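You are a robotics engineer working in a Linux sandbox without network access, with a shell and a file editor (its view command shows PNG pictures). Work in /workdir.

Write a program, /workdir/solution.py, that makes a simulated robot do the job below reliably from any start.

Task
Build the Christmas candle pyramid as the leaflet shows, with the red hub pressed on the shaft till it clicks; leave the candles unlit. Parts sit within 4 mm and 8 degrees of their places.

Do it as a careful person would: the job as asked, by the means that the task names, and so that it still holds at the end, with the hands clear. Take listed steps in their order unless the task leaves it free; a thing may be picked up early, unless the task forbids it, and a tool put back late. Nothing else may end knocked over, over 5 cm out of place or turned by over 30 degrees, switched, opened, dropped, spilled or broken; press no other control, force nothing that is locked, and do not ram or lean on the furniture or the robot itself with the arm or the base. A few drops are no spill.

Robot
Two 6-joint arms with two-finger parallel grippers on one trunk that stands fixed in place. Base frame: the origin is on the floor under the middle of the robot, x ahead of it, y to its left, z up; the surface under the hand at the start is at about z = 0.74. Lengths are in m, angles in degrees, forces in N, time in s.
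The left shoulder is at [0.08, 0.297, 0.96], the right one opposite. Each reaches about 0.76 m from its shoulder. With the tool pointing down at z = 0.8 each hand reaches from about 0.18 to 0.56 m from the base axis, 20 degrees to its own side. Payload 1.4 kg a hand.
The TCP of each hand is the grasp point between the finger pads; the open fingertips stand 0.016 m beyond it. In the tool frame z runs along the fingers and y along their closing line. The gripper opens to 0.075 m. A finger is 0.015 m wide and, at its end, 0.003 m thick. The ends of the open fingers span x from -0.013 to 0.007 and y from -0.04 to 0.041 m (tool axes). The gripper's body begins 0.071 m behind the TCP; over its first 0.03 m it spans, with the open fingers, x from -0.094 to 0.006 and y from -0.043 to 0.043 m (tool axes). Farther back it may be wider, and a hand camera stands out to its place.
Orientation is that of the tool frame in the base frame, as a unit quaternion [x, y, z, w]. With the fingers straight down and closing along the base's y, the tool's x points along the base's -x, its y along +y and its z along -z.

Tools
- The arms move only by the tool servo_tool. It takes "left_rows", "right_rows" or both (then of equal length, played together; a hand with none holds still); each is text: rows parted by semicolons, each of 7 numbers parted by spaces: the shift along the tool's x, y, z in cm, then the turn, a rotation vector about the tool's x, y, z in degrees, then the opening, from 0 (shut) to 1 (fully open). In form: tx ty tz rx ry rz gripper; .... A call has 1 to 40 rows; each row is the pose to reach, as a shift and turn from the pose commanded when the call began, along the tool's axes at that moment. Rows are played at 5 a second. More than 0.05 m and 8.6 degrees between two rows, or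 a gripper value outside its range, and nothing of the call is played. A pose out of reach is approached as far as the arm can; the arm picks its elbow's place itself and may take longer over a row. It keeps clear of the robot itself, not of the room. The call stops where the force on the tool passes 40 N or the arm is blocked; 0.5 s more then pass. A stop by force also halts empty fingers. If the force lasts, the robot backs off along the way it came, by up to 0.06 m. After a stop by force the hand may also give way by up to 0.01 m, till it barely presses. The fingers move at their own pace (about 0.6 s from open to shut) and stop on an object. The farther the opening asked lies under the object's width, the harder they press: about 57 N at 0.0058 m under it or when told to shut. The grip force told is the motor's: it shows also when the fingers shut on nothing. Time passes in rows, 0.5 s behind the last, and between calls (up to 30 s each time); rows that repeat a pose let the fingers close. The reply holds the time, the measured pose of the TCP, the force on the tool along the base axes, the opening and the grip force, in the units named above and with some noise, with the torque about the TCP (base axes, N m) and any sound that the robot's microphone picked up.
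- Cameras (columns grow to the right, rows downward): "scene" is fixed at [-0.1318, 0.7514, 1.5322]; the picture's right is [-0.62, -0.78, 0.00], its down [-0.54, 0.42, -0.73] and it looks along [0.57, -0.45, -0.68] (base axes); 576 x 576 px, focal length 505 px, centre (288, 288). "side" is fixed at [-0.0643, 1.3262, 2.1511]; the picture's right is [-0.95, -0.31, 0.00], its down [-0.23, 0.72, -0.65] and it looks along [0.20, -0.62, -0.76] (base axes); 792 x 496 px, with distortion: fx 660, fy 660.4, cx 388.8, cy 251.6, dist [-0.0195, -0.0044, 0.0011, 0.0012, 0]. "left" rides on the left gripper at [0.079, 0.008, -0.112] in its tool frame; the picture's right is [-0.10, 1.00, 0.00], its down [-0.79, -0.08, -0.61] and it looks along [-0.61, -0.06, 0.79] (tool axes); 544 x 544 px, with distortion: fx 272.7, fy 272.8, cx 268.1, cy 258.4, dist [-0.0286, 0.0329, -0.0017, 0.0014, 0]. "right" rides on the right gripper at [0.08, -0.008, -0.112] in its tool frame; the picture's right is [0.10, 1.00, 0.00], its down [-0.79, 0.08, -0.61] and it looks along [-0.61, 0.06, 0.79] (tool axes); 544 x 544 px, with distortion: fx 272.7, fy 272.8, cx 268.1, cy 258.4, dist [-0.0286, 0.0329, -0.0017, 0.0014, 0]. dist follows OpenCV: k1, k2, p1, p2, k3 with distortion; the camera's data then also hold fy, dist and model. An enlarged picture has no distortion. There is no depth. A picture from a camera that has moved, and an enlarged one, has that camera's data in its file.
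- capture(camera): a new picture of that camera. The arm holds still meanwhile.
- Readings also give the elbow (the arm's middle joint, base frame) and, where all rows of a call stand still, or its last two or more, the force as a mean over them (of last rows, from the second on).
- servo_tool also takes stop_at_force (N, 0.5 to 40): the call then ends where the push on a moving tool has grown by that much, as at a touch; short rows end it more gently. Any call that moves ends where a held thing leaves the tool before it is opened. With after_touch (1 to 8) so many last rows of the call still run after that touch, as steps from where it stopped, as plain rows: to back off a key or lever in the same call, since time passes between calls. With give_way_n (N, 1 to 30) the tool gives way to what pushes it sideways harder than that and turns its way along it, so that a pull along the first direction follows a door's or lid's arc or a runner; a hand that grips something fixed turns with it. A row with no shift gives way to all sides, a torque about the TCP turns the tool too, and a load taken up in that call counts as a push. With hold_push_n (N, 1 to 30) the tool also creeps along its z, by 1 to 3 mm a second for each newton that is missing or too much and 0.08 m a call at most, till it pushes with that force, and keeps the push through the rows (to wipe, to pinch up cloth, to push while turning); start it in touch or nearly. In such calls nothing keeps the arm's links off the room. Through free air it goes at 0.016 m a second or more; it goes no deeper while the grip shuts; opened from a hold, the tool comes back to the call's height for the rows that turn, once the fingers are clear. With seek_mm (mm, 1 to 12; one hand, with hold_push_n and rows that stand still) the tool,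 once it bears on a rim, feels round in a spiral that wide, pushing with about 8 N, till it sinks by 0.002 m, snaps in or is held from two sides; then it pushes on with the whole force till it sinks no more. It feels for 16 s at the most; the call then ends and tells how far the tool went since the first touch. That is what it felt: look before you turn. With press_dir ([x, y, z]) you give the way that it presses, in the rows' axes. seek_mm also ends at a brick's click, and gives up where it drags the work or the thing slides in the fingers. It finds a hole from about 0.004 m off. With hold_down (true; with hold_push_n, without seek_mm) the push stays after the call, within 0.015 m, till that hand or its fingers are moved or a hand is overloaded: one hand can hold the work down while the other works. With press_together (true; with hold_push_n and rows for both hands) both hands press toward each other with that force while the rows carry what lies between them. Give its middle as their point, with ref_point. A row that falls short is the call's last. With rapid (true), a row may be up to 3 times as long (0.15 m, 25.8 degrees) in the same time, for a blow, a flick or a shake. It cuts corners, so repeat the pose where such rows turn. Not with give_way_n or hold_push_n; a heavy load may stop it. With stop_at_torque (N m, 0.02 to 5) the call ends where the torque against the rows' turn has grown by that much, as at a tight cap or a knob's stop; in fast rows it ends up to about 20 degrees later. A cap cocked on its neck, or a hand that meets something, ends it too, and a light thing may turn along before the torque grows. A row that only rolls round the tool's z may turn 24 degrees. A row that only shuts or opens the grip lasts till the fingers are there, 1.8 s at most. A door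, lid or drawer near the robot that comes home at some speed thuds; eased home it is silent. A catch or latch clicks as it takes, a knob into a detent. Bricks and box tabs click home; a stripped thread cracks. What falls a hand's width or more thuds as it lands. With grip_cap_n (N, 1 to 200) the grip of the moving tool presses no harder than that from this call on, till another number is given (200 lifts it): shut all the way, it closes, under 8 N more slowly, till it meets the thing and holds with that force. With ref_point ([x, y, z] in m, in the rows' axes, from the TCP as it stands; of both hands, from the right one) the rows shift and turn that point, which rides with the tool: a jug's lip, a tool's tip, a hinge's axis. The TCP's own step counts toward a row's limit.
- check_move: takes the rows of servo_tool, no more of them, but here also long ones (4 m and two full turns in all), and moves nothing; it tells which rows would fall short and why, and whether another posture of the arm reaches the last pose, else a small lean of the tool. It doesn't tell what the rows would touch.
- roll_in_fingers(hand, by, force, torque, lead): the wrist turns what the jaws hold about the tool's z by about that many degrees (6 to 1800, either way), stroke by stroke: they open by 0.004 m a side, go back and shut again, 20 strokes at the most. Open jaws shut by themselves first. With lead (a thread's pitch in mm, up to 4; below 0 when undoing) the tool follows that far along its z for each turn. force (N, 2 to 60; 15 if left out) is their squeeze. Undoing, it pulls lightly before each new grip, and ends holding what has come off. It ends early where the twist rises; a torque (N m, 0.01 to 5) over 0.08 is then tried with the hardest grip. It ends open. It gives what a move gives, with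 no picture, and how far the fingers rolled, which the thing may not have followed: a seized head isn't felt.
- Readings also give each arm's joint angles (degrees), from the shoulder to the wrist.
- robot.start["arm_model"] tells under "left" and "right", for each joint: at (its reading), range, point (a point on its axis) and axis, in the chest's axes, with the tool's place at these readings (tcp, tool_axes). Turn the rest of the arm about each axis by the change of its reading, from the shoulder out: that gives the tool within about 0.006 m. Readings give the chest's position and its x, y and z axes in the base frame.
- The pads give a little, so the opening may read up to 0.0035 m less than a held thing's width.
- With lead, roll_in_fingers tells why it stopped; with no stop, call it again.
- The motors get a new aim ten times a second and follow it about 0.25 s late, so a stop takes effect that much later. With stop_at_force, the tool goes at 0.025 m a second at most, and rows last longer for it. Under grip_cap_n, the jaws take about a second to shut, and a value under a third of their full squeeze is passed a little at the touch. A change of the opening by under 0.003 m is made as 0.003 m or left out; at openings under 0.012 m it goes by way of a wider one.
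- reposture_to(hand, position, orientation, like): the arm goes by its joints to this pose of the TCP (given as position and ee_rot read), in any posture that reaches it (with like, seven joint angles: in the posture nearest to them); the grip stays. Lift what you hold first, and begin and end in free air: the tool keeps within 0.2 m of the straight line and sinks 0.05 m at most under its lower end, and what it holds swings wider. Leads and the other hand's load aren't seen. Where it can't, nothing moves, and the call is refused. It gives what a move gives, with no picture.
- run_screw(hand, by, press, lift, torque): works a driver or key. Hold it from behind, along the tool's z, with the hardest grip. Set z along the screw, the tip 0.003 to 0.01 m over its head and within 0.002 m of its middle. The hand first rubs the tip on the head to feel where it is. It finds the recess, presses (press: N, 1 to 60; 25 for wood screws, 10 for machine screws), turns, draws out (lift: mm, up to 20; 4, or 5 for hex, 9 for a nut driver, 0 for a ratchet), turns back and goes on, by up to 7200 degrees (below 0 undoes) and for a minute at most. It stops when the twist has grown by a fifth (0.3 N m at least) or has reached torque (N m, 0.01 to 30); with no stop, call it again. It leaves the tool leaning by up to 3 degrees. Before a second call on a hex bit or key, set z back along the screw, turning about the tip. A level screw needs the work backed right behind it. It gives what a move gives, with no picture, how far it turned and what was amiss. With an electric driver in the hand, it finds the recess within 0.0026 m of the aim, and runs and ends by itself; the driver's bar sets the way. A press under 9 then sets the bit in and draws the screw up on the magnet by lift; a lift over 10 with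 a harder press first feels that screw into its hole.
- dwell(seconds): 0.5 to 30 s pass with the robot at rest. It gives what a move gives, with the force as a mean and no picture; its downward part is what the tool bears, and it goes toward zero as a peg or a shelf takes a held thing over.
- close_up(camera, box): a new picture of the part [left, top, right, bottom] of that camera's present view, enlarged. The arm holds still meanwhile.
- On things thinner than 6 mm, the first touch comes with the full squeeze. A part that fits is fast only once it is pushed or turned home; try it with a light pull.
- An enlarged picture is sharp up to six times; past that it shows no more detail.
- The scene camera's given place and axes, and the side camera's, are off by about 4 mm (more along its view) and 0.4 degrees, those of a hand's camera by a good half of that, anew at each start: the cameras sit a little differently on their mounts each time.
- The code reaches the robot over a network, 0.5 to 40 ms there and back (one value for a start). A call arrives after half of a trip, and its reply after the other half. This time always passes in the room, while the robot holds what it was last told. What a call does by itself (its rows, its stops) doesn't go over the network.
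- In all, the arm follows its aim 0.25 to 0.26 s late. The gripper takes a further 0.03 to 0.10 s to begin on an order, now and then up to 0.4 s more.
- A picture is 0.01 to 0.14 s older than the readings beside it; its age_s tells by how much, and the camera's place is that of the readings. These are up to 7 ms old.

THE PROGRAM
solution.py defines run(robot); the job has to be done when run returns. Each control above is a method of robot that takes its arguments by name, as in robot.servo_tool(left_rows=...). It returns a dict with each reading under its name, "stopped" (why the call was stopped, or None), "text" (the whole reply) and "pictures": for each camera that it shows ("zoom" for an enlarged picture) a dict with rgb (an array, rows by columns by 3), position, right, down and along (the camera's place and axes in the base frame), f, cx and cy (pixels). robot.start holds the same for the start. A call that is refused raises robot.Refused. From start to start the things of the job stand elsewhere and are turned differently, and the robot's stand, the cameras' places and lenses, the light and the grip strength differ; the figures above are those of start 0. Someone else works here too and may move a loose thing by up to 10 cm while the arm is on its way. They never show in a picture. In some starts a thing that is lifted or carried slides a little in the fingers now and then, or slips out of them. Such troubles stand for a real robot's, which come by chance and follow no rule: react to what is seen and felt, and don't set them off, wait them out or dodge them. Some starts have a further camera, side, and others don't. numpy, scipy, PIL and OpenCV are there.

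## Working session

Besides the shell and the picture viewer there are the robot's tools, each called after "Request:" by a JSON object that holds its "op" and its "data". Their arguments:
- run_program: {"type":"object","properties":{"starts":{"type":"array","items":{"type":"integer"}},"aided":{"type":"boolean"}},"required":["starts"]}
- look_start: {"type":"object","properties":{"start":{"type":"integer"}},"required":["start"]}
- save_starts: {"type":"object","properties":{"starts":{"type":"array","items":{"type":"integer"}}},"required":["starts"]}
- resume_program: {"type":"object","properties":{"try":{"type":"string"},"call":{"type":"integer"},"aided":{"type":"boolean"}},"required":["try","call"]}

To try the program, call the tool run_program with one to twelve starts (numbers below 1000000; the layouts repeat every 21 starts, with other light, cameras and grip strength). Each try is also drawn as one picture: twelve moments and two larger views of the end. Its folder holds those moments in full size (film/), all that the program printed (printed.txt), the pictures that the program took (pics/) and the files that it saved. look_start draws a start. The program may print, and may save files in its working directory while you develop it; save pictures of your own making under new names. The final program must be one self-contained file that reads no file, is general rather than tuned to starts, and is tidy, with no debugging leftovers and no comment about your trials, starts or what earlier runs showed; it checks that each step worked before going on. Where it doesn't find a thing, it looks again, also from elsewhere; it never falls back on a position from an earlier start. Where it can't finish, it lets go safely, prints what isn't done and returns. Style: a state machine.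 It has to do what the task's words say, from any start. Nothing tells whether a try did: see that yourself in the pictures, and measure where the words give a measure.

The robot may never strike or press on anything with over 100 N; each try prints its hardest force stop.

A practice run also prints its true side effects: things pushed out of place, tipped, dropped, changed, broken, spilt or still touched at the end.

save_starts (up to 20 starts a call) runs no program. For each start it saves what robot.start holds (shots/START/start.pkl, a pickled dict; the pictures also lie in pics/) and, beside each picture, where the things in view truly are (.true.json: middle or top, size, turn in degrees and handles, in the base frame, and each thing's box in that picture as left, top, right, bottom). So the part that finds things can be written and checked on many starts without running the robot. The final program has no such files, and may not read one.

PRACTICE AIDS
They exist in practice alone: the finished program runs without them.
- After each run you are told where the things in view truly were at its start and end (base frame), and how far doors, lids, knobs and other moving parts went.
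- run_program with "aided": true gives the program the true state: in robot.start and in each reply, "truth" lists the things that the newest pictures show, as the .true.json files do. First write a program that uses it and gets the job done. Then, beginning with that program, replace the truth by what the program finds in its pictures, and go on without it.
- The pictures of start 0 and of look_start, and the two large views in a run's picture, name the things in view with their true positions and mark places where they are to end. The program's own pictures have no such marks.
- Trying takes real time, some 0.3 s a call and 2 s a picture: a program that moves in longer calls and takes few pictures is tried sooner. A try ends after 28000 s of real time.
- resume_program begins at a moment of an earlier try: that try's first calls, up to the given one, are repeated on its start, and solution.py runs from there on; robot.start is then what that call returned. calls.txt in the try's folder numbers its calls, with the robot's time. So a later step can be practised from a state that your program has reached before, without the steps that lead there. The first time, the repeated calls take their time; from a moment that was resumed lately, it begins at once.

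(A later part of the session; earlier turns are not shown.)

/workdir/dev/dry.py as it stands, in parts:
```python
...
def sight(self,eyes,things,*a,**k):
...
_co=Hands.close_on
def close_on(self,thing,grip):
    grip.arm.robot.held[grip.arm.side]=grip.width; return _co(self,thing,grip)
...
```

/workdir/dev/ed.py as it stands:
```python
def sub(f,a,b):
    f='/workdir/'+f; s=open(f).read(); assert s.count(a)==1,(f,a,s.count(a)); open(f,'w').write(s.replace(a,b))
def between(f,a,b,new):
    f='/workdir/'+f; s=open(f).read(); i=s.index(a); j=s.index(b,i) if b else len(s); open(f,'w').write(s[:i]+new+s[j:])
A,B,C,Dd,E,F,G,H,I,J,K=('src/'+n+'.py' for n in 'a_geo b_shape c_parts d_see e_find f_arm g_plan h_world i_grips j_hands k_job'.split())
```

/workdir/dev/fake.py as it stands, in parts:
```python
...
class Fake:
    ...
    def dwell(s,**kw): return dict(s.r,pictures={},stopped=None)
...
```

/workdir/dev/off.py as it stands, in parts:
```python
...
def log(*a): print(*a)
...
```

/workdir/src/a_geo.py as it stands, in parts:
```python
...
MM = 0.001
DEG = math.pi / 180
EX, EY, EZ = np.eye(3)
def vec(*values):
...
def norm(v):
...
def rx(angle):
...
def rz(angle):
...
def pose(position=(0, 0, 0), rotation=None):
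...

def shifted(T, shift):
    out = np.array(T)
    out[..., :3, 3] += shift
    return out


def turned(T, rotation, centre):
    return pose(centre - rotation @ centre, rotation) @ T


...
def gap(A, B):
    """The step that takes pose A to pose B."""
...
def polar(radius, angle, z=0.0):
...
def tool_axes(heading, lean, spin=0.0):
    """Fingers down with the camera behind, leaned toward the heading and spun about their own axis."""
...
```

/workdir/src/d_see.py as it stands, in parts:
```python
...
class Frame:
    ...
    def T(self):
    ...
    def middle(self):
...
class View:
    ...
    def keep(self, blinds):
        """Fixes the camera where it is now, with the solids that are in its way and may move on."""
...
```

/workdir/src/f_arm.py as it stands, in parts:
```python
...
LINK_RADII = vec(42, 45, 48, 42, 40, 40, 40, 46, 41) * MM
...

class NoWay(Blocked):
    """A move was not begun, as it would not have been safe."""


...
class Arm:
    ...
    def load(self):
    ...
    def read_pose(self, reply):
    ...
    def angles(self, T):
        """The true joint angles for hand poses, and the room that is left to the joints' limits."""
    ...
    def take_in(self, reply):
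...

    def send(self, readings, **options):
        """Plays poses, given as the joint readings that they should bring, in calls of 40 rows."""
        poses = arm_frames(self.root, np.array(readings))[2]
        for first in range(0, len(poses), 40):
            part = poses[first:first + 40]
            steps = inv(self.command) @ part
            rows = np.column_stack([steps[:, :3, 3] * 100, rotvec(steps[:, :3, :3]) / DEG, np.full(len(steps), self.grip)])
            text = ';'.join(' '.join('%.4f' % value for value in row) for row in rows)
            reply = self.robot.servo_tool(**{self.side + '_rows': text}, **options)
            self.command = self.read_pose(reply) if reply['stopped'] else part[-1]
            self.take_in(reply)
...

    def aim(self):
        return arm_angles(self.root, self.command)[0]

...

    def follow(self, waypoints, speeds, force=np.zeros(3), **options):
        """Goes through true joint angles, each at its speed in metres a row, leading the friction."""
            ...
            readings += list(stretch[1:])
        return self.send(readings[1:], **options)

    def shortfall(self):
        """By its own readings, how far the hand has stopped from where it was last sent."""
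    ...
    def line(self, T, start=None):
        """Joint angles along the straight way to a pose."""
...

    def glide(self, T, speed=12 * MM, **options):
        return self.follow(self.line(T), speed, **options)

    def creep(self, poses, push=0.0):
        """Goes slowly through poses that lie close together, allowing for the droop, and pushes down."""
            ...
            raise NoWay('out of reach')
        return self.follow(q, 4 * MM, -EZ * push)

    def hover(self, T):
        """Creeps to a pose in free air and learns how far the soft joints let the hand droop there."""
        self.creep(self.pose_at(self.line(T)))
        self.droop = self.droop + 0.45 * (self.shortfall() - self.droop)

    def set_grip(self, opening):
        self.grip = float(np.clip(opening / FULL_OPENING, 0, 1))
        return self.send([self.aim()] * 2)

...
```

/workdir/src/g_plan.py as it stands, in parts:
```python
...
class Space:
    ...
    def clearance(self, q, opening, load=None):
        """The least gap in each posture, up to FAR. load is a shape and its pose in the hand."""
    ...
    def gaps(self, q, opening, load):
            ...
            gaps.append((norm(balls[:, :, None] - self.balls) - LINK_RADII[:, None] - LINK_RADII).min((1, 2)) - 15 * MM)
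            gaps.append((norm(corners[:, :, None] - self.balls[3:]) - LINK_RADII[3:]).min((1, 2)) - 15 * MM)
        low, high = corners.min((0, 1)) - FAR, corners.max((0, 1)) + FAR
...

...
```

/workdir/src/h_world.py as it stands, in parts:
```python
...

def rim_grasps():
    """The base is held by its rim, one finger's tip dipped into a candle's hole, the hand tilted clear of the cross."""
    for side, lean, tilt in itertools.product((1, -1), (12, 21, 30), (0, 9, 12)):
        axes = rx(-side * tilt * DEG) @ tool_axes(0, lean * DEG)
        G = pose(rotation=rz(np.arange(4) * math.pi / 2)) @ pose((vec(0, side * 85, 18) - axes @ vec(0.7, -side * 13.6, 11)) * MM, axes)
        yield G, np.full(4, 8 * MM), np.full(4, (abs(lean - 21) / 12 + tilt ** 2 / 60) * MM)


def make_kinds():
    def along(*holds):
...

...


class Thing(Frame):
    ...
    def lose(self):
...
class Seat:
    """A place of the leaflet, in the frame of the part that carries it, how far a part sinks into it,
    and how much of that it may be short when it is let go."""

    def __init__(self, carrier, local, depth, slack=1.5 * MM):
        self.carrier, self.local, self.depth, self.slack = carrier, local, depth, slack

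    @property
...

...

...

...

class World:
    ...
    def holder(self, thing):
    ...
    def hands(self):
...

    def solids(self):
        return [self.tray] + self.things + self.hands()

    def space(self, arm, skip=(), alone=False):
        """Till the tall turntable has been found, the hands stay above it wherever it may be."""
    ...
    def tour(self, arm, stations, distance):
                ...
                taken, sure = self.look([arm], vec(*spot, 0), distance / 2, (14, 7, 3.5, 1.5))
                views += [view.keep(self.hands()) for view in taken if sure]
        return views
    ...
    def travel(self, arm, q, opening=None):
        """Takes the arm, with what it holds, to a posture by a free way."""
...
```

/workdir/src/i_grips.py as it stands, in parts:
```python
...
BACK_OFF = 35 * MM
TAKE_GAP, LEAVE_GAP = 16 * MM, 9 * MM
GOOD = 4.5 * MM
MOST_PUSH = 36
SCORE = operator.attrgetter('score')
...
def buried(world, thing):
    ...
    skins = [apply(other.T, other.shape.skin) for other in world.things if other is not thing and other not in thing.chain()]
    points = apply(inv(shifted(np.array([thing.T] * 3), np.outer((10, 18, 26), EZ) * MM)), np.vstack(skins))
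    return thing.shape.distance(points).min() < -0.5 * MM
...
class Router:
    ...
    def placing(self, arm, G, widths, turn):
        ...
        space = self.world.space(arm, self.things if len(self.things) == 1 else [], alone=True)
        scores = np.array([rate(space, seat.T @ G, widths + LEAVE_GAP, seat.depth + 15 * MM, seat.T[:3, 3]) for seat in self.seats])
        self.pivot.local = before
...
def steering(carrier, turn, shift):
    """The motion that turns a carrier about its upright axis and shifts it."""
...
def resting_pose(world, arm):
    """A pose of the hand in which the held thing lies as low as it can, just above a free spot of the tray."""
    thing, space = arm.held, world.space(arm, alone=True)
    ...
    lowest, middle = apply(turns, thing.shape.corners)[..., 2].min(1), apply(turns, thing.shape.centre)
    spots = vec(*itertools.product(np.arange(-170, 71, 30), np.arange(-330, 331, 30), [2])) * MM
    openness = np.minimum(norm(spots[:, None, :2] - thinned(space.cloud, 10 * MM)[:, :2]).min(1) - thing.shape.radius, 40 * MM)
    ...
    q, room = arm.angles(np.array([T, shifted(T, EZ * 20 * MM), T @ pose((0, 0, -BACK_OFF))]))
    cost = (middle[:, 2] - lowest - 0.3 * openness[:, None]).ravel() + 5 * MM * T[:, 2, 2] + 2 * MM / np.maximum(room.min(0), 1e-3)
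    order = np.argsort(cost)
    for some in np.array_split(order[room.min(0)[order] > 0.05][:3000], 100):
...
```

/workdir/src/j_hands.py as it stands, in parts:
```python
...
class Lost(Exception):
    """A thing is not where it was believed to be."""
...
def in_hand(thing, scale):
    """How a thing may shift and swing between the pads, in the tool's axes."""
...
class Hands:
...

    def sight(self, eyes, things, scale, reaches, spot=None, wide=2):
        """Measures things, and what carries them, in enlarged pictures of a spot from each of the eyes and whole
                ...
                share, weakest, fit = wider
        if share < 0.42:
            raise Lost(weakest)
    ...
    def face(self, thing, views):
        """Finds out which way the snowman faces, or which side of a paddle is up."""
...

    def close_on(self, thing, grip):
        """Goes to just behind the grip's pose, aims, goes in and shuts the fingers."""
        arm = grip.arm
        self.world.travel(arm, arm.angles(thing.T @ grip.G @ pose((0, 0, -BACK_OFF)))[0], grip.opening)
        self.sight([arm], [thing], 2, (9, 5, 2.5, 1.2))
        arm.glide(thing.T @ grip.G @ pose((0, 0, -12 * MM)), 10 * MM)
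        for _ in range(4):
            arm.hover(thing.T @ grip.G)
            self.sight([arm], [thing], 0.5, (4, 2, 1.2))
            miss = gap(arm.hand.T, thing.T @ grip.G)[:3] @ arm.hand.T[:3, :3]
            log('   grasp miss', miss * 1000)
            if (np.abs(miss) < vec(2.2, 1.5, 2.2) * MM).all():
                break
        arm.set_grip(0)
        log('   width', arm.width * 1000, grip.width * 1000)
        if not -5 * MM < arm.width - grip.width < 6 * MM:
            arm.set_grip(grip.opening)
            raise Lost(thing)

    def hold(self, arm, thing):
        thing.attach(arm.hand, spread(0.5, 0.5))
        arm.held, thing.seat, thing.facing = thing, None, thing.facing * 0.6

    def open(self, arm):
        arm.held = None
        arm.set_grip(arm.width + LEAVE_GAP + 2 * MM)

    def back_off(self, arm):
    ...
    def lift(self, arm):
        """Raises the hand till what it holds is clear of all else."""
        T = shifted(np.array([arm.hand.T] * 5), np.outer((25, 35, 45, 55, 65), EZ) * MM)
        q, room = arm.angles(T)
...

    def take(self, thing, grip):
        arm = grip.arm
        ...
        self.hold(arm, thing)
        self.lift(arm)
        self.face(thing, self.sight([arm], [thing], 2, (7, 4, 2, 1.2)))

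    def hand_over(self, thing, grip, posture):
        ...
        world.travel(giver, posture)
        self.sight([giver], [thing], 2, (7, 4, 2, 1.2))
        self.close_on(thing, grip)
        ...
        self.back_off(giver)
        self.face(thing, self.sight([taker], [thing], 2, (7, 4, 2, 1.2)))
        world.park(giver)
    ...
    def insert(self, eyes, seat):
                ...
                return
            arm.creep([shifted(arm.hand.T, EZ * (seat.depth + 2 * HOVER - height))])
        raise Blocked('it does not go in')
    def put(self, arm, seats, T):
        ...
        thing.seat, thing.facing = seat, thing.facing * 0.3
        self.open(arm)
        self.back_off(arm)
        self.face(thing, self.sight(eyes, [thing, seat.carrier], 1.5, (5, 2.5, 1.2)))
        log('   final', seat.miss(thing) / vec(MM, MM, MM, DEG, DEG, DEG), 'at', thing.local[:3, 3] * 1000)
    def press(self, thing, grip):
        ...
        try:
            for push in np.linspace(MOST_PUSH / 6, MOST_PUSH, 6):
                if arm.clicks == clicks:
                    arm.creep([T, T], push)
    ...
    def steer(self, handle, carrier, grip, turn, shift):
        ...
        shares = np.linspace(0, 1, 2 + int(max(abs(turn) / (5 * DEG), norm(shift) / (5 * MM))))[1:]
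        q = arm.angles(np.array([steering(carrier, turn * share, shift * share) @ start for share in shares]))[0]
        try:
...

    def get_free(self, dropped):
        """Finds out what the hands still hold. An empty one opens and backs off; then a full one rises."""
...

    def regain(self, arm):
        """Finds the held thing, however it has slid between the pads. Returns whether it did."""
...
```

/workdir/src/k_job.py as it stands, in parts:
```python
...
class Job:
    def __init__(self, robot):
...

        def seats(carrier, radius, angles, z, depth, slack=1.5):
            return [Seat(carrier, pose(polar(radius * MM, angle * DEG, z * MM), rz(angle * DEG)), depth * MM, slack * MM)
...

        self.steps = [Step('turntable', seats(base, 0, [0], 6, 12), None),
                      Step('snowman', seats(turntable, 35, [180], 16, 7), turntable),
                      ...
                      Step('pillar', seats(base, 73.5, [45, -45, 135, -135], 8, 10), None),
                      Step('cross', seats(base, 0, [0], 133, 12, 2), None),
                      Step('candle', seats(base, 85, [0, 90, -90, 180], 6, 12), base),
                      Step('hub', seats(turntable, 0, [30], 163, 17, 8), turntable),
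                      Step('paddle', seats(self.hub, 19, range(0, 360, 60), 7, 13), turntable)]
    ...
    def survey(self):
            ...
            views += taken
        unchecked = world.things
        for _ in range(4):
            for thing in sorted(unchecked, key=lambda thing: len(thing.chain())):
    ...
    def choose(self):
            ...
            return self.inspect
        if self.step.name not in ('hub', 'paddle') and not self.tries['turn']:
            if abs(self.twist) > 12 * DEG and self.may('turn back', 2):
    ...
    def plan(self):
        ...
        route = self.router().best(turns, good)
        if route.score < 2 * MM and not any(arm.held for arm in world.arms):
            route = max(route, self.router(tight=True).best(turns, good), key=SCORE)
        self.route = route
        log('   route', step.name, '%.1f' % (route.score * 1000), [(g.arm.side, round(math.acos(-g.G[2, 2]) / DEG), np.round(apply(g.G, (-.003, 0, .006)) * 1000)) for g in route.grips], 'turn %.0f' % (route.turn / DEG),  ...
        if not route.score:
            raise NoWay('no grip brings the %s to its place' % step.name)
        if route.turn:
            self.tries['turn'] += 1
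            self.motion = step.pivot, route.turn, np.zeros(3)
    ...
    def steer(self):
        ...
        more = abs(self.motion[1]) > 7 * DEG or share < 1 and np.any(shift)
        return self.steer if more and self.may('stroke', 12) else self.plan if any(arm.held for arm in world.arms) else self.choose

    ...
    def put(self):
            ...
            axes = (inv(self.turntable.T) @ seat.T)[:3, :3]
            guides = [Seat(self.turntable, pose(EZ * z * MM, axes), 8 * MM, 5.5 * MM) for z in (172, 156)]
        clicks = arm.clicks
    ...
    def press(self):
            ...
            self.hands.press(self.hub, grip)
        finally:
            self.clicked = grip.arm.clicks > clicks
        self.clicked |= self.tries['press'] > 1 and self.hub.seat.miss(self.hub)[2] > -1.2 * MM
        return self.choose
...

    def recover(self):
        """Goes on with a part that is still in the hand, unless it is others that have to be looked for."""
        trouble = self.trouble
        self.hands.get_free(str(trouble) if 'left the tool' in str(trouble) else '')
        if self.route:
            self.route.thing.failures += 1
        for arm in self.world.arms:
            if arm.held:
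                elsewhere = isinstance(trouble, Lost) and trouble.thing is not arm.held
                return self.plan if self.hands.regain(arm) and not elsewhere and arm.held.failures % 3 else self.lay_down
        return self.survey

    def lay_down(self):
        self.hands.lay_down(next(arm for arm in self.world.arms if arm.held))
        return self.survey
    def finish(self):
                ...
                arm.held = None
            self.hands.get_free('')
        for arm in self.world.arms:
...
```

```bash
cd /workdir/dev && cat > e1.py <<'E'
from ed import *
between(A,"def shifted(T, shift):","def turned(",'''def shifted(T, shift):
    return pose(shift) @ T


''')
sub(I,"shifted(np.array([thing.T] * 3), ","shifted(thing.T, ")
sub(J,"shifted(np.array([arm.hand.T] * 5), ","shifted(arm.hand.T, ")
E
python3 e1.py; grep -n "^def pose" -A10 ../src/a_geo.py; export OMP_NUM_THREADS=1 OPENBLAS_NUM_THREADS=1; (python3 sv.py 026_start10 026_start11 026_start{1,2,3,4,5,7,8,9} 031_start0 > ../tmp/sv1.txt 2>&1 &  python3 sv.py 027_start{15,16,20,13,14,17,18,19} 031_start{7,9,19} > ../tmp/sv2.txt 2>&1; wait); cat ../tmp/sv1.txt ../tmp/sv2.txt
```

```text
81:def pose(position=(0, 0, 0), rotation=None):
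82-    position = np.asarray(position, float)
83-    rotation = np.eye(3) if rotation is None else rotation
84-    out = np.zeros(np.broadcast_shapes(position.shape[:-1], rotation.shape[:-2]) + (4, 4))
85-    out[..., :3, :3] = rotation
86-    out[..., :3, 3] = position
87-    out[..., 3, 3] = 1
88-    return out
89-
90-
91-def inv(T):
026_start10 21 42s base 0.91 cand 0.72 pill 0.81 tree 0.80 hub 0.95 cros 0.92 turn 0.94 snow 0.80 padd 0.82  
026_start11 21 33s base 0.92 cand 0.72 pill 0.79 tree 0.81 hub 0.97 cros 0.95 turn 0.95 snow 0.86 padd 0.85  
026_start1 21 33s base 0.91 cand 0.74 pill 0.73 tree 0.70 hub 0.95 cros 0.91 turn 0.95 snow 0.83 padd 0.79  
026_start2 21 33s base 0.93 cand 0.58 pill 0.80 tree 0.79 hub 0.95 cros 0.95 turn 0.96 snow 0.81 padd 0.84  
026_start3 21 33s base 0.93 cand 0.72 pill 0.77 tree 0.77 hub 0.94 cros 0.86 turn 0.93 snow 0.79 padd 0.78  
026_start4 21 33s base 0.91 cand 0.76 pill 0.85 tree 0.74 hub 0.96 cros 0.96 turn 0.96 snow 0.68 padd 0.83  
026_start5 21 41s base 0.90 cand 0.67 pill 0.71 tree 0.77 hub 0.97 cros 0.93 turn 0.95 snow 0.80 padd 0.84  
026_start7 21 42s base 0.91 cand 0.76 pill 0.80 tree 0.84 hub 0.97 cros 0.94 turn 0.95 snow 0.80 padd 0.88  
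026_start8 21 41s base 0.94 cand 0.63 pill 0.64 tree 0.80 hub 0.92 cros 0.90 turn 0.94 snow 0.81 padd 0.83  
026_start9 21 44s base 0.92 cand 0.76 pill 0.82 tree 0.64 hub 0.96 cros 0.94 turn 0.96 snow 0.83 padd 0.82  
031_start0 21 44s base 0.91 cand 0.83 pill 0.80 tree 0.78 hub 0.95 cros 0.93 turn 0.96 snow 0.77 padd 0.84  
027_start15 21 35s base 0.96 cand 0.68 pill 0.82 tree 0.74 hub 0.95 cros 0.91 turn 0.92 snow 0.66 padd 0.85  
027_start16 21 31s base 0.93 cand 0.87 pill 0.83 tree 0.52 hub 0.96 cros 0.95 turn 0.95 snow 0.61 padd 0.84 BAD ['tree 3 tilt 118/90']
027_start20 21 35s base 0.91 cand 0.75 pill 0.77 tree 0.78 hub 0.97 cros 0.95 turn 0.95 snow 0.82 padd 0.88  
027_start13 21 30s base 0.93 cand 0.72 pill 0.88 tree 0.81 hub 0.97 cros 0.96 turn 0.97 snow 0.87 padd 0.85  
027_start14 21 33s base 0.92 cand 0.87 pill 0.79 tree 0.72 hub 0.95 cros 0.96 turn 0.97 snow 0.84 padd 0.62  
027_start17 21 31s base 0.91 cand 0.67 pill 0.75 tree 0.73 hub 0.97 cros 0.95 turn 0.96 snow 0.74 padd 0.87  
027_start18 21 38s base 0.92 cand 0.76 pill 0.82 tree 0.69 hub 0.94 cros 0.95 turn 0.95 snow 0.75 padd 0.83  
027_start19 21 42s base 0.91 cand 0.79 pill 0.84 tree 0.85 hub 0.93 cros 0.95 turn 0.96 snow 0.66 padd 0.82  
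031_start7 21 40s base 0.91 cand 0.73 pill 0.76 tree 0.83 hub 0.97 cros 0.93 turn 0.95 snow 0.81 padd 0.88  
031_start9 21 43s base 0.94 cand 0.82 pill 0.84 tree 0.65 hub 0.96 cros 0.96 turn 0.96 snow 0.83 padd 0.79  
031_start19 21 44s base 0.90 cand 0.83 pill 0.81 tree 0.83 hub 0.93 cros 0.94 turn 0.95 snow 0.73 padd 0.82  
```

```bash
cd /workdir/dev && grep -n "def weights" ../src/d_see.py && grep -n "def shifted" -A2 ../src/a_geo.py && cat fake.py | head -70; sed -n '/def finger_shape/,/^def palm/p' ../src/c_parts.py; sed -n 1,14p ../src/a_geo.py
```

```text
174:    def weights(self):
104:def shifted(T, shift):
105-    return pose(shift) @ T
106-
# dev: a kinematic stand-in for the robot, to try the logic offline
import pickle, numpy as np
from scipy.spatial.transform import Rotation as R_
class Fake:
    class Refused(Exception): pass
    def __init__(s,n,truth=True):
        import json
        s.start=pickle.load(open(f'/workdir/shots/{n}/start.pkl','rb')); s.r={k:v for k,v in s.start.items() if k!='pictures'}
        if truth:
            from truths import things
            s.start['truth']=things(n)
        s.T={h:s._pose(h) for h in('left','right')}; s.T0=dict(s.T); s.held=dict(left=0,right=0); s.rows=0; s.calls=0; s.pics=0
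    def _pose(s,h):
        T=np.eye(4); T[:3,3]=s.r[h+'_position']; T[:3,:3]=R_.from_quat(s.r[h+'_ee_rot']).as_matrix(); return T
    def servo_tool(s,**kw):
        s.calls+=1
        for h in('left','right'):
            if h+'_rows' in kw:
                rows=np.array([[float(v) for v in r.split()] for r in kw[h+'_rows'].split(';')]); s.rows+=len(rows)
                assert len(rows)<=40
                S=np.eye(4); S[:3,3]=rows[-1,:3]/100; S[:3,:3]=R_.from_rotvec(np.radians(rows[-1,3:6])).as_matrix(); s.T[h]=s.T[h]@S
                s.r[h+'_position']=list(s.T[h][:3,3]); s.r[h+'_ee_rot']=list(R_.from_matrix(s.T[h][:3,:3]).as_quat()); s.r[h+'_gripper_width']=rows[-1,6]*.075 or s.held[h]
        return dict(s.r,pictures={},stopped=None,text='')
    def dwell(s,**kw): return dict(s.r,pictures={},stopped=None)
    def _pic(s,camera):
        p=dict(s.start['pictures'][camera]); s.pics+=1
        if camera in s.T:
            M=s.T[camera]@np.linalg.inv(s.T0[camera])
            p['position']=M[:3,:3]@p['position']+M[:3,3]
            for k in('right','down','along'): p[k]=M[:3,:3]@p[k]
        p['rgb']=np.zeros_like(p['rgb']); return p
    def capture(s,camera): return dict(pictures={camera:s._pic(camera)},stopped=None)
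    def close_up(s,camera,box): return dict(pictures={'zoom':s._pic(camera)},stopped=None)
def finger_shape(side):
    """The finger on the tool's +y or -y side, measured from its pad."""
    s = Shape(1.5)
    cuts = [with_z(rectangle(back, 6, *sorted((side * inner, side * outer))), z) for z, back, inner, outer in
            ((14.5, -6.4, 0, 2.7), (-12, -30, 0.9, 7.1), (-50, -64, 2.7, 23.2), (-63.5, -97, 2.7, 24.5))]
    for upper, lower in zip(cuts, cuts[1:]):
        s.loft(lower, upper, BLACK, sharp=False, foot=False, lid=upper is cuts[0])
    s.box(-97, 7, *sorted((side * -8, side * 25)), -72, -63.5)
    return s.done()


def palm_shape():
import collections
import contextlib
import functools
import itertools
import math
import operator
import time

import cv2
import numpy as np
import scipy.fft
from scipy.spatial.transform import Rotation

cv2.setNumThreads(1)
```

```bash
cd /workdir/dev && cat > e1.py <<'E'
from ed import *
# ---- arm
sub(F,'''class NoWay(Blocked):''','''class Stopped(Blocked):
    """The robot has ended a move, and has given both arms new aims that it doesn't tell."""


class NoWay(Blocked):''')
between(F,"            self.command = self.read_pose(reply) if reply['stopped']","    def aim(self):",'''            self.command = part[-1]
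            self.take_in(reply)
            self.clicks += any(sound in str(reply.get('heard')) for sound in ('snap', 'click'))
            if reply.get('heard'): log('   SOUND', reply['heard'])  # dev
            if reply['stopped'] or 'out of reach' in reply['text']:
                raise Stopped(reply['stopped'] or 'the arm has fallen short')

    def settle(self):
        """Gives the arm a known aim: the pose that it reads."""
        reply = self.robot.dwell(seconds=0.5)
        position, orientation, like = (list(map(float, reply[self.side + name])) for name in ('_position', '_ee_rot', '_joint angles'))
        with contextlib.suppress(self.robot.Refused):
            after = self.robot.reposture_to(hand=self.side, position=position, orientation=orientation, like=like)
            log('   settle', self.side, gap(self.command, self.read_pose(reply)) / vec(MM, MM, MM, DEG, DEG, DEG), gap(self.read_pose(reply), self.read_pose(after)) / vec(MM, MM, MM, DEG, DEG, DEG), after['time_s'] - reply['time_s'], after['stopped'])
            self.command = self.read_pose(reply)
            self.take_in(after)

''')
sub(F,"self.droop = self.droop + 0.45 * (self.shortfall() - self.droop)","self.droop = np.clip(self.droop + 0.45 * (self.shortfall() - self.droop), -2.5 * MM, 2.5 * MM)")
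sub(F,"    def send(self, readings, **options):","    def send(self, readings):")
sub(F,"{self.side + '_rows': text}, **options)","{self.side + '_rows': text})")
sub(F,"force=np.zeros(3), **options):","force=np.zeros(3)):")
sub(F,"return self.send(readings[1:], **options)","self.send(readings[1:])")
sub(F,'''speed=12 * MM, **options):
        return self.follow(self.line(T), speed, **options)''','''speed):
        self.follow(self.line(T), speed)''')
sub(F,"return self.follow(q, 4 * MM, -EZ * push)","self.follow(q, 4 * MM, -EZ * push)")
sub(F,"return self.send([self.aim()] * 2)","self.send([self.aim()] * 2)")
# ---- plan
sub(G,"(norm(corners[:, :, None] - self.balls[3:]) - LINK_RADII[3:]).min((1, 2)) - 15 * MM)","(norm(corners[:, :, None] - self.balls) - LINK_RADII).min((1, 2)) - 20 * MM)")
# ---- world
between(H,"def rim_grasps():","def make_kinds",'''def rim_grasps():
    """The base is held by its rim, a corner of one finger dipped into a candle's hole, the hand tilted clear of the cross."""
    for side, lean, tilt in itertools.product((1, -1), (18, 26, 34), (0, 9, 12)):
        axes = rx(-side * tilt * DEG) @ tool_axes(0, lean * DEG)
        G = pose(rotation=rz(np.arange(4) * math.pi / 2)) @ pose((vec(-1.8, side * 85, 13.8) - axes @ vec(6, -side * 13.4, 14.5)) * MM, axes)
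        yield G, np.full(4, 8 * MM), np.full(4, (abs(lean - 26) / 12 + tilt ** 2 / 60) * MM)


''')
sub(H,'''    and how much of that it may be short when it is let go."""

    def __init__(self, carrier, local, depth, slack=1.5 * MM):
        self.carrier, self.local, self.depth, self.slack = carrier, local, depth, slack
''','''    how much of that it may be short when it is let go, and how far above the mouth its way down begins."""

    def __init__(self, carrier, local, depth, slack=1.5, rise=15):
        self.carrier, self.local, self.depth, self.slack, self.rise = carrier, local, depth * MM, slack * MM, rise * MM
''')
sub(H,"views += [view.keep(self.hands()) for view in taken if sure]","views += [view.keep(self.hands() + self.loads()) for view in taken if sure]")
sub(H,'''    def solids(self):
        return [self.tray]''','''    def loads(self):
        return [arm.held for arm in self.arms if arm.held]

    def solids(self):
        return [self.tray]''')
sub(I,"seat.depth + 15 * MM, seat.T","seat.depth + seat.rise, seat.T")
sub(I,"MOST_PUSH = 36","MOST_PUSH = 30")
# ---- hands
sub(J,"spot=None, wide=2):","spot=None, wide=2, least=0.42):")
sub(J,"if share < 0.42:","if share < least:")
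between(J,"    def close_on(self","    def hold(self",'''    def close_on(self, thing, grip):
        """Goes to just behind the grip's pose, aims, goes in and shuts the fingers.
        Where there is little room, or a finger lands on something, it aims again from close by."""
        arm, near = grip.arm, 12 * MM
        self.world.travel(arm, arm.angles(thing.T @ grip.G @ pose((0, 0, -BACK_OFF)))[0], grip.opening)
        self.sight([arm], [thing], 2, (9, 5, 2.5, 1.2))
        arm.glide(thing.T @ grip.G @ pose((0, 0, -near)), 10 * MM)
        back, patience = near * (not thing.kind.holds or grip.opening < grip.width + TAKE_GAP - MM), 0
        for _ in range(10):
            goal = grip.G @ pose((0, 0, -back))
            arm.hover(thing.T @ goal)
            self.sight([arm], [thing], 0.5, (4, 2, 1.2))
            miss = gap(arm.hand.T, thing.T @ goal)[:3] @ arm.hand.T[:3, :3]
            log('   grasp', 'near' if back else 'miss', miss * 1000, arm.force)
            aimed, patience = (np.abs(miss) < vec(2.2, 1.5, 2.2) * MM * (1 + patience / 5)).all(), patience + 1
            if aimed and not back:
                break
            if aimed or miss[2] > 4 * MM and not back:
                back, arm.droop = near - back, arm.droop * aimed
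        arm.set_grip(0)
        log('   width', arm.width * 1000, grip.width * 1000)
        if not -5 * MM < arm.width - grip.width < 6 * MM:
            arm.set_grip(grip.opening)
            raise Lost(thing)

''')
sub(J,'''        self.lift(arm)
        self.face(thing, self.sight([arm], [thing], 2, (7, 4, 2, 1.2)))
''','''        self.lift(arm)
        self.glance(arm)
''')
sub(J,'''    def take(self, thing, grip):''','''    def glance(self, arm):
        """Measures the held thing with the hand's own camera, if the fingers leave enough of it in sight."""
        if arm.width < 2 * MM:
            raise Lost(arm.held)
        try:
            self.face(arm.held, self.sight([arm], [arm.held], 2, (7, 4, 2, 1.2), least=0.6))
        except Lost:
            arm.held.covariance = arm.held.covariance + in_hand(arm.held, 1)

    def take(self, thing, grip):''')
sub(J,"self.sight([giver], [thing], 2, (7, 4, 2, 1.2))","self.glance(giver)")
sub(J,"self.face(thing, self.sight([taker], [thing], 2, (7, 4, 2, 1.2)))","self.glance(taker)")
between(J,"        try:\n            for push in np.linspace","        self.open(arm)\n        self.back_off(arm)\n        self.sight([arm], [thing], 2, (7",'''        for push in np.linspace(0, MOST_PUSH, 11)[1:]:
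            clicked = arm.clicks > clicks
            arm.creep([T, T], push)
            log('   push', push, 'defl', (arm.aim() - arm.reading) / DEG, 'force', arm.force, 'short', arm.shortfall() * 1000)
            if clicked or arm.clicks > clicks and arm.force[2] > 28:
                break
        arm.creep([T])
''')
between(J,"        q = arm.angles(np.array([steering(","        finally:\n            motion",'''        goals, lead = np.array([steering(carrier, turn * share, shift * share) @ start for share in shares]), np.zeros(3)
        try:
            arm.follow(arm.angles(goals)[0], 8 * MM)
            for _ in range(3):
                lag = (goals[-1] - arm.hand.T)[:3, 3] * (1, 1, 0)
                log('   lag', lag * 1000, arm.force)
                if norm(lag) > 5 * MM and norm(lead + lag) < 40 * MM and arm.angles(shifted(goals[-1], lead + lag))[1] > 0:
                    lead = lead + lag
                    arm.glide(shifted(goals[-1], lead), 6 * MM)
            if lead.any():
                arm.creep([arm.hand.T])
''')
between(J,"    def get_free(self","    def regain(self",'''    def get_free(self, trouble=None):
        """Finds out what the hands still hold. An empty one opens and backs off; then a full one rises."""
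        world, stopped = self.world, isinstance(trouble, Stopped)
        reply = world.arms[0].robot.dwell(seconds=1)
        for arm in world.arms:
            arm.take_in(reply)
            arm.droop, arm.command = np.zeros(3), arm.read_pose(reply) if stopped else arm.command
            if arm.held and (arm.width < 2 * MM or '(%s hand): the held thing left' % arm.side in str(trouble)):
                arm.held.lose()
                arm.held = None
        for arm in sorted(world.arms, key=lambda arm: bool(arm.held)):
            if not arm.held and not arm.grip:
                self.open(arm)
            with contextlib.suppress(NoWay):
                if world.space(arm).clearance(arm.q, arm.width, arm.load()) < 6 * MM:
                    self.lift(arm) if arm.held else self.back_off(arm)
            if stopped:
                arm.settle()

''')
sub(I,"np.arange(-170, 71, 30), np.arange(-330, 331, 30)","np.arange(-160, 41, 25), np.arange(-320, 321, 32)")
sub(I,"    cost = (middle[:, 2] - lowest - 0.3 * openness[:, None]).ravel() + 5 * MM * T[:, 2, 2] + 2 * MM / np.maximum(room.min(0), 1e-3)\n",
"""    rolling = 12 * MM * np.abs(turns[:, 1, 2]) + 0.1 * np.abs(spots[:, :1] + 60 * MM)
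    cost = (middle[:, 2] - lowest - 0.3 * openness[:, None] + rolling).ravel() + 5 * MM * T[:, 2, 2] + 2 * MM / np.maximum(room.min(0), 1e-3)
""")
sub(I,'''just above a free spot of the tray."""''','''just above a free spot of the tray,
    and would roll along the table rather than off it."""''')
# ---- job
between(K,"        def seats(carrier","        self.steps =",'''        def seats(carrier, radius, angles, z, *sizes):
            return [Seat(carrier, pose(polar(radius * MM, angle * DEG, z * MM), rz(angle * DEG)), *sizes) for angle in angles]

''')
sub(K,"133, 12, 2)","133, 12, 2, 56)")
sub(K,"163, 17, 8)","165, 15, 6)")
sub(K,"axes), 8 * MM, 5.5 * MM)","axes), 8, 5.5)")
sub(K,"unchecked = world.things\n","unchecked = [thing for thing in world.things if not world.holder(thing)]\n")
sub(K,'''        self.route = route
''','')
sub(K,'''            raise NoWay('no grip brings the %s to its place' % step.name)
''','''            raise NoWay('no grip brings the %s to its place' % step.name)
        self.route = route
''')
sub(K,"self.hub.seat.miss(self.hub)[2] > -1.2 * MM","self.hub.seat.miss(self.hub)[2] > -0.7 * MM")
between(K,"    def recover(self):","    def lay_down(self)",'''    def recover(self):
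        """Frees the hands. A part that is still in one is kept, unless it can't be made out or fails again and again."""
        self.hands.get_free(self.trouble)
        if self.route:
            self.route.thing.failures += 1
        for arm in self.world.arms:
            if arm.held:
                if not self.hands.regain(arm) or not arm.held.failures % 4:
                    return self.lay_down
                if not isinstance(self.trouble, Lost) or self.trouble.thing is arm.held:
                    return self.plan
        return self.survey

''')
sub(K,"self.hands.get_free('')","self.hands.get_free(self.trouble)")
sub(K,"if self.step.name not in ('hub', 'paddle') and not self.tries['turn']:","if self.step.name not in ('hub', 'paddle') and not self.tries['turn'] and not world.loads():")
sub(K,"if route.score < 2 * MM and not any(arm.held for arm in world.arms):","if route.score < 2 * MM and not world.loads():")
sub(K,"self.plan if any(arm.held for arm in world.arms) else self.choose","self.plan if world.loads() else self.choose")
E
python3 e1.py && cat dry.py | head -80; cat all.sh
```

```text
# dry run: the logic on a kinematic stand-in with perfect sight, from the survey checkpoints
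from off import *
import off,sys,traceback
def surveyed(k):
    return [os.path.basename(os.path.dirname(p)) for p in sorted(glob.glob(f'/workdir/runs/02[067]_start{k}/ck0043.pkl'))][-1]
OUT=[]
def _log(*a): OUT.append(' '.join(map(str,a)))
import base as _b
_b.log=off.log=_log
class F:
    views=[]
def sight(self,eyes,things,*a,**k):
    eyes[0].robot.pics+=len(eyes)+1
    return F
Hands.sight=sight; Hands.face=lambda *a:None
def study(self,thing):
    if not thing.facing[0]: self.world.go_to_see(thing.middle,.2,-thing.T[:3,0]-.5*EZ); thing.facing[0]=1
Hands.study=study
_press=Hands.press
def press(self,thing,grip): _press(self,thing,grip); grip.arm.clicks+=1
Hands.press=press
Job.survey=lambda self:None
_co=Hands.close_on
def close_on(self,thing,grip):
    grip.arm.robot.held[grip.arm.side]=grip.width; return _co(self,thing,grip)
Hands.close_on=close_on
def insert(self,eyes,seat,*a):
    arm=eyes[0]; thing=arm.held
    arm.glide(shifted(seat.goal(thing),EZ*(seat.depth+5*MM))@inv(thing.local)); arm.glide(seat.goal(thing)@inv(thing.local)); thing.local=inv(arm.hand.T)@seat.goal(thing)
    arm.robot.calls+=6; arm.robot.pics+=15
Hands.insert=insert
FRICTION_LAG[:]=0
_way=Space.way
def way(self,a,b,*k):
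    t=time.time(); r=_way(self,a,b,*k); t=time.time()-t
    if r is not None:
        q=np.vstack([np.linspace(u,v,25) for u,v in zip([a,*r],r)]); c=self.clearance(q,*k)
        if t>1.5 or len(r)>4 or c.min()<min(c[0],c[-1],.008)-.002: _log('      way %.1fs n=%d min %.1f ends %.1f %.1f'%(t,len(r),c.min()*1e3,c[0]*1e3,c[-1]*1e3))
    else: _log('      no way %.1fs'%t,self.clearance([a,b],*k)*1000)
    return r
Space.way=way
def dry(k,stop=None):
    job=job_at(surveyed(k),43); OUT.clear(); t=time.time(); state=job.choose; n=0
    for a in job.world.arms: a.state[STRAY]=0; a.state[DRIFT]=0
    job.snowman.facing[:]=0; job.hub.local=pose(job.hub.middle*(1,1,0),rz(yaw_of(job.hub.T)))
    try:
        while state and n<400:
            n+=1; OUT.append('== '+state.__name__)
            state=state()
            if job.step and job.step.name==stop: break
    except Exception as e:
        OUT.append('!! '+repr(e)+' '+' < '.join(f.name for f in traceback.extract_tb(e.__traceback__)[::-1]))
        if not isinstance(e,Blocked): traceback.print_exc()
    c=collections.Counter(OUT); r=job.robot
    open(f'/workdir/tmp/dry{k}.txt','w').write('\n'.join(l for l in OUT if not l.startswith(('==','   grasp','   width','   final','   steered','   push')))+'\n')
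    pickle.dump(checkpoint(job),open(f'/workdir/tmp/dry{k}.pkl','wb'))
    print(k,'kit %.0f %.0f'%tuple(inv(job.world.arms[0].stand)[:2,3]*1000),'seated',sum(p.seat is not None for p in job.world.parts),'over',c['== hand_over'],'steer',c['== steer'],'calls',r.calls,'pics',r.pics,'%.0fs'%(time.time()-t),job.step and job.step.name,OUT[-1] if OUT[-1][0]=='!' else '',flush=True)
    return job
def at_end(k):
    job=job_at(surveyed(k),43); restore(job,pickle.load(open(f'/workdir/tmp/dry{k}.pkl','rb')))
    r=job.robot
    for a in job.world.arms:
        r.T[a.side]=a.command; r.r[a.side+'_position']=list(a.command[:3,3]); r.r[a.side+'_ee_rot']=list(Rotation.from_matrix(a.command[:3,:3]).as_quat()); r.r[a.side+'_gripper_width']=a.width; r.held[a.side]=a.width
    job.step=next((step for step in job.steps if job.free_seats(step)),None)
    return job
def lean_of(G): return np.round(np.arccos(np.clip(-G[...,2,2],-1,1))/DEG)
if __name__=='__main__':
    for k in sys.argv[1:]: dry(int(k))
#!/bin/bash
cd /workdir/dev; export OMP_NUM_THREADS=1 OPENBLAS_NUM_THREADS=1
(python3 dry.py ${A:-0 2 4 6 8 10 12 14 16 18 20} > ../tmp/o1 2>&1 & python3 dry.py ${B:-1 3 5 7 9 11 13 15 17 19} > ../tmp/o2 2>&1; wait); sort -n ../tmp/o1 ../tmp/o2 | cut -c1-190
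```

```bash
cd /workdir; ls src dev; wc -l src/*; cat dev/mk.sh; cat dev/dry.py; cat dev/all.sh
```

```text
dev:
all.sh
base.py
calls.py
cq.py
cq2.py
d.sh
dims.py
dry.py
e1.py
e2.py
ed.py
expG.py
expH.py
fake.py
fr.py
fr2.py
hook.py
jq.py
lk.py
lm.py
logs.py
mk.sh
mm.py
mont.py
o1.py
off.py
old
ortho.py
proj.py
rec.py
replay.py
sv.py
t1.py
t2.py
truths.py
why.py
world.py
zoom.py

src:
a_geo.py
b_shape.py
c_parts.py
d_see.py
e_find.py
f_arm.py
g_plan.py
h_world.py
i_grips.py
j_hands.py
k_job.py
   186 src/a_geo.py
   213 src/b_shape.py
   117 src/c_parts.py
   319 src/d_see.py
   279 src/e_find.py
   247 src/f_arm.py
   139 src/g_plan.py
   363 src/h_world.py
   262 src/i_grips.py
   322 src/j_hands.py
   283 src/k_job.py
  2730 total
#!/bin/bash
# dev build: sources, hooks and extra lines; mk.sh [-s STOP] [-r RUN CALL] [files]
cd /workdir; X=""
while [[ $1 == -* ]]; do case $1 in
 -s) X+="STOP_AT='$2'"$'\n'; shift 2;;
 -r) X+=$(python3 - <<P
import pickle,base64,glob
c=pickle.load(open(glob.glob('runs/$2*/ck%04d.pkl'%$3)[0],'rb')); c['pictures']={s:dict(a['lens']) for s,a in zip(('left','right'),c['arms'])}
print('RESUME=%r'%base64.b64encode(pickle.dumps(c)))
P
)$'\n'; shift 3;;
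esac; done
(cat src/*.py dev/rec.py dev/hook.py; echo "$X"; cat /dev/null "$@") > solution.py; python3 -m py_compile solution.py
# dry run: the logic on a kinematic stand-in with perfect sight, from the survey checkpoints
from off import *
import off,sys,traceback
def surveyed(k):
    return [os.path.basename(os.path.dirname(p)) for p in sorted(glob.glob(f'/workdir/runs/02[067]_start{k}/ck0043.pkl'))][-1]
OUT=[]
def _log(*a): OUT.append(' '.join(map(str,a)))
import base as _b
_b.log=off.log=_log
class F:
    views=[]
def sight(self,eyes,things,*a,**k):
    eyes[0].robot.pics+=len(eyes)+1
    return F
Hands.sight=sight; Hands.face=lambda *a:None
def study(self,thing):
    if not thing.facing[0]: self.world.go_to_see(thing.middle,.2,-thing.T[:3,0]-.5*EZ); thing.facing[0]=1
Hands.study=study
_press=Hands.press
def press(self,thing,grip): _press(self,thing,grip); grip.arm.clicks+=1
Hands.press=press
Job.survey=lambda self:None
_co=Hands.close_on
def close_on(self,thing,grip):
    grip.arm.robot.held[grip.arm.side]=grip.width; return _co(self,thing,grip)
Hands.close_on=close_on
def insert(self,eyes,seat,*a):
    arm=eyes[0]; thing=arm.held
    arm.glide(shifted(seat.goal(thing),EZ*(seat.depth+5*MM))@inv(thing.local)); arm.glide(seat.goal(thing)@inv(thing.local)); thing.local=inv(arm.hand.T)@seat.goal(thing)
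    arm.robot.calls+=6; arm.robot.pics+=15
Hands.insert=insert
FRICTION_LAG[:]=0
_way=Space.way
def way(self,a,b,*k):
    t=time.time(); r=_way(self,a,b,*k); t=time.time()-t
    if r is not None:
        q=np.vstack([np.linspace(u,v,25) for u,v in zip([a,*r],r)]); c=self.clearance(q,*k)
        if t>1.5 or len(r)>4 or c.min()<min(c[0],c[-1],.008)-.002: _log('      way %.1fs n=%d min %.1f ends %.1f %.1f'%(t,len(r),c.min()*1e3,c[0]*1e3,c[-1]*1e3))
    else: _log('      no way %.1fs'%t,self.clearance([a,b],*k)*1000)
    return r
Space.way=way
def dry(k,stop=None):
    job=job_at(surveyed(k),43); OUT.clear(); t=time.time(); state=job.choose; n=0
    for a in job.world.arms: a.state[STRAY]=0; a.state[DRIFT]=0
    job.snowman.facing[:]=0; job.hub.local=pose(job.hub.middle*(1,1,0),rz(yaw_of(job.hub.T)))
    try:
        while state and n<400:
            n+=1; OUT.append('== '+state.__name__)
            state=state()
            if job.step and job.step.name==stop: break
    except Exception as e:
        OUT.append('!! '+repr(e)+' '+' < '.join(f.name for f in traceback.extract_tb(e.__traceback__)[::-1]))
        if not isinstance(e,Blocked): traceback.print_exc()
    c=collections.Counter(OUT); r=job.robot
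    open(f'/workdir/tmp/dry{k}.txt','w').write('\n'.join(l for l in OUT if not l.startswith(('==','   grasp','   width','   final','   steered','   push')))+'\n')
    pickle.dump(checkpoint(job),open(f'/workdir/tmp/dry{k}.pkl','wb'))
    print(k,'kit %.0f %.0f'%tuple(inv(job.world.arms[0].stand)[:2,3]*1000),'seated',sum(p.seat is not None for p in job.world.parts),'over',c['== hand_over'],'steer',c['== steer'],'calls',r.calls,'pics',r.pics,'%.0fs'%(time.time()-t),job.step and job.step.name,OUT[-1] if OUT[-1][0]=='!' else '',flush=True)
    return job
def at_end(k):
    job=job_at(surveyed(k),43); restore(job,pickle.load(open(f'/workdir/tmp/dry{k}.pkl','rb')))
    r=job.robot
    for a in job.world.arms:
        r.T[a.side]=a.command; r.r[a.side+'_position']=list(a.command[:3,3]); r.r[a.side+'_ee_rot']=list(Rotation.from_matrix(a.command[:3,:3]).as_quat()); r.r[a.side+'_gripper_width']=a.width; r.held[a.side]=a.width
    job.step=next((step for step in job.steps if job.free_seats(step)),None)
    return job
def lean_of(G): return np.round(np.arccos(np.clip(-G[...,2,2],-1,1))/DEG)
if __name__=='__main__':
    for k in sys.argv[1:]: dry(int(k))
#!/bin/bash
cd /workdir/dev; export OMP_NUM_THREADS=1 OPENBLAS_NUM_THREADS=1
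(python3 dry.py ${A:-0 2 4 6 8 10 12 14 16 18 20} > ../tmp/o1 2>&1 & python3 dry.py ${B:-1 3 5 7 9 11 13 15 17 19} > ../tmp/o2 2>&1; wait); sort -n ../tmp/o1 ../tmp/o2 | cut -c1-190
```

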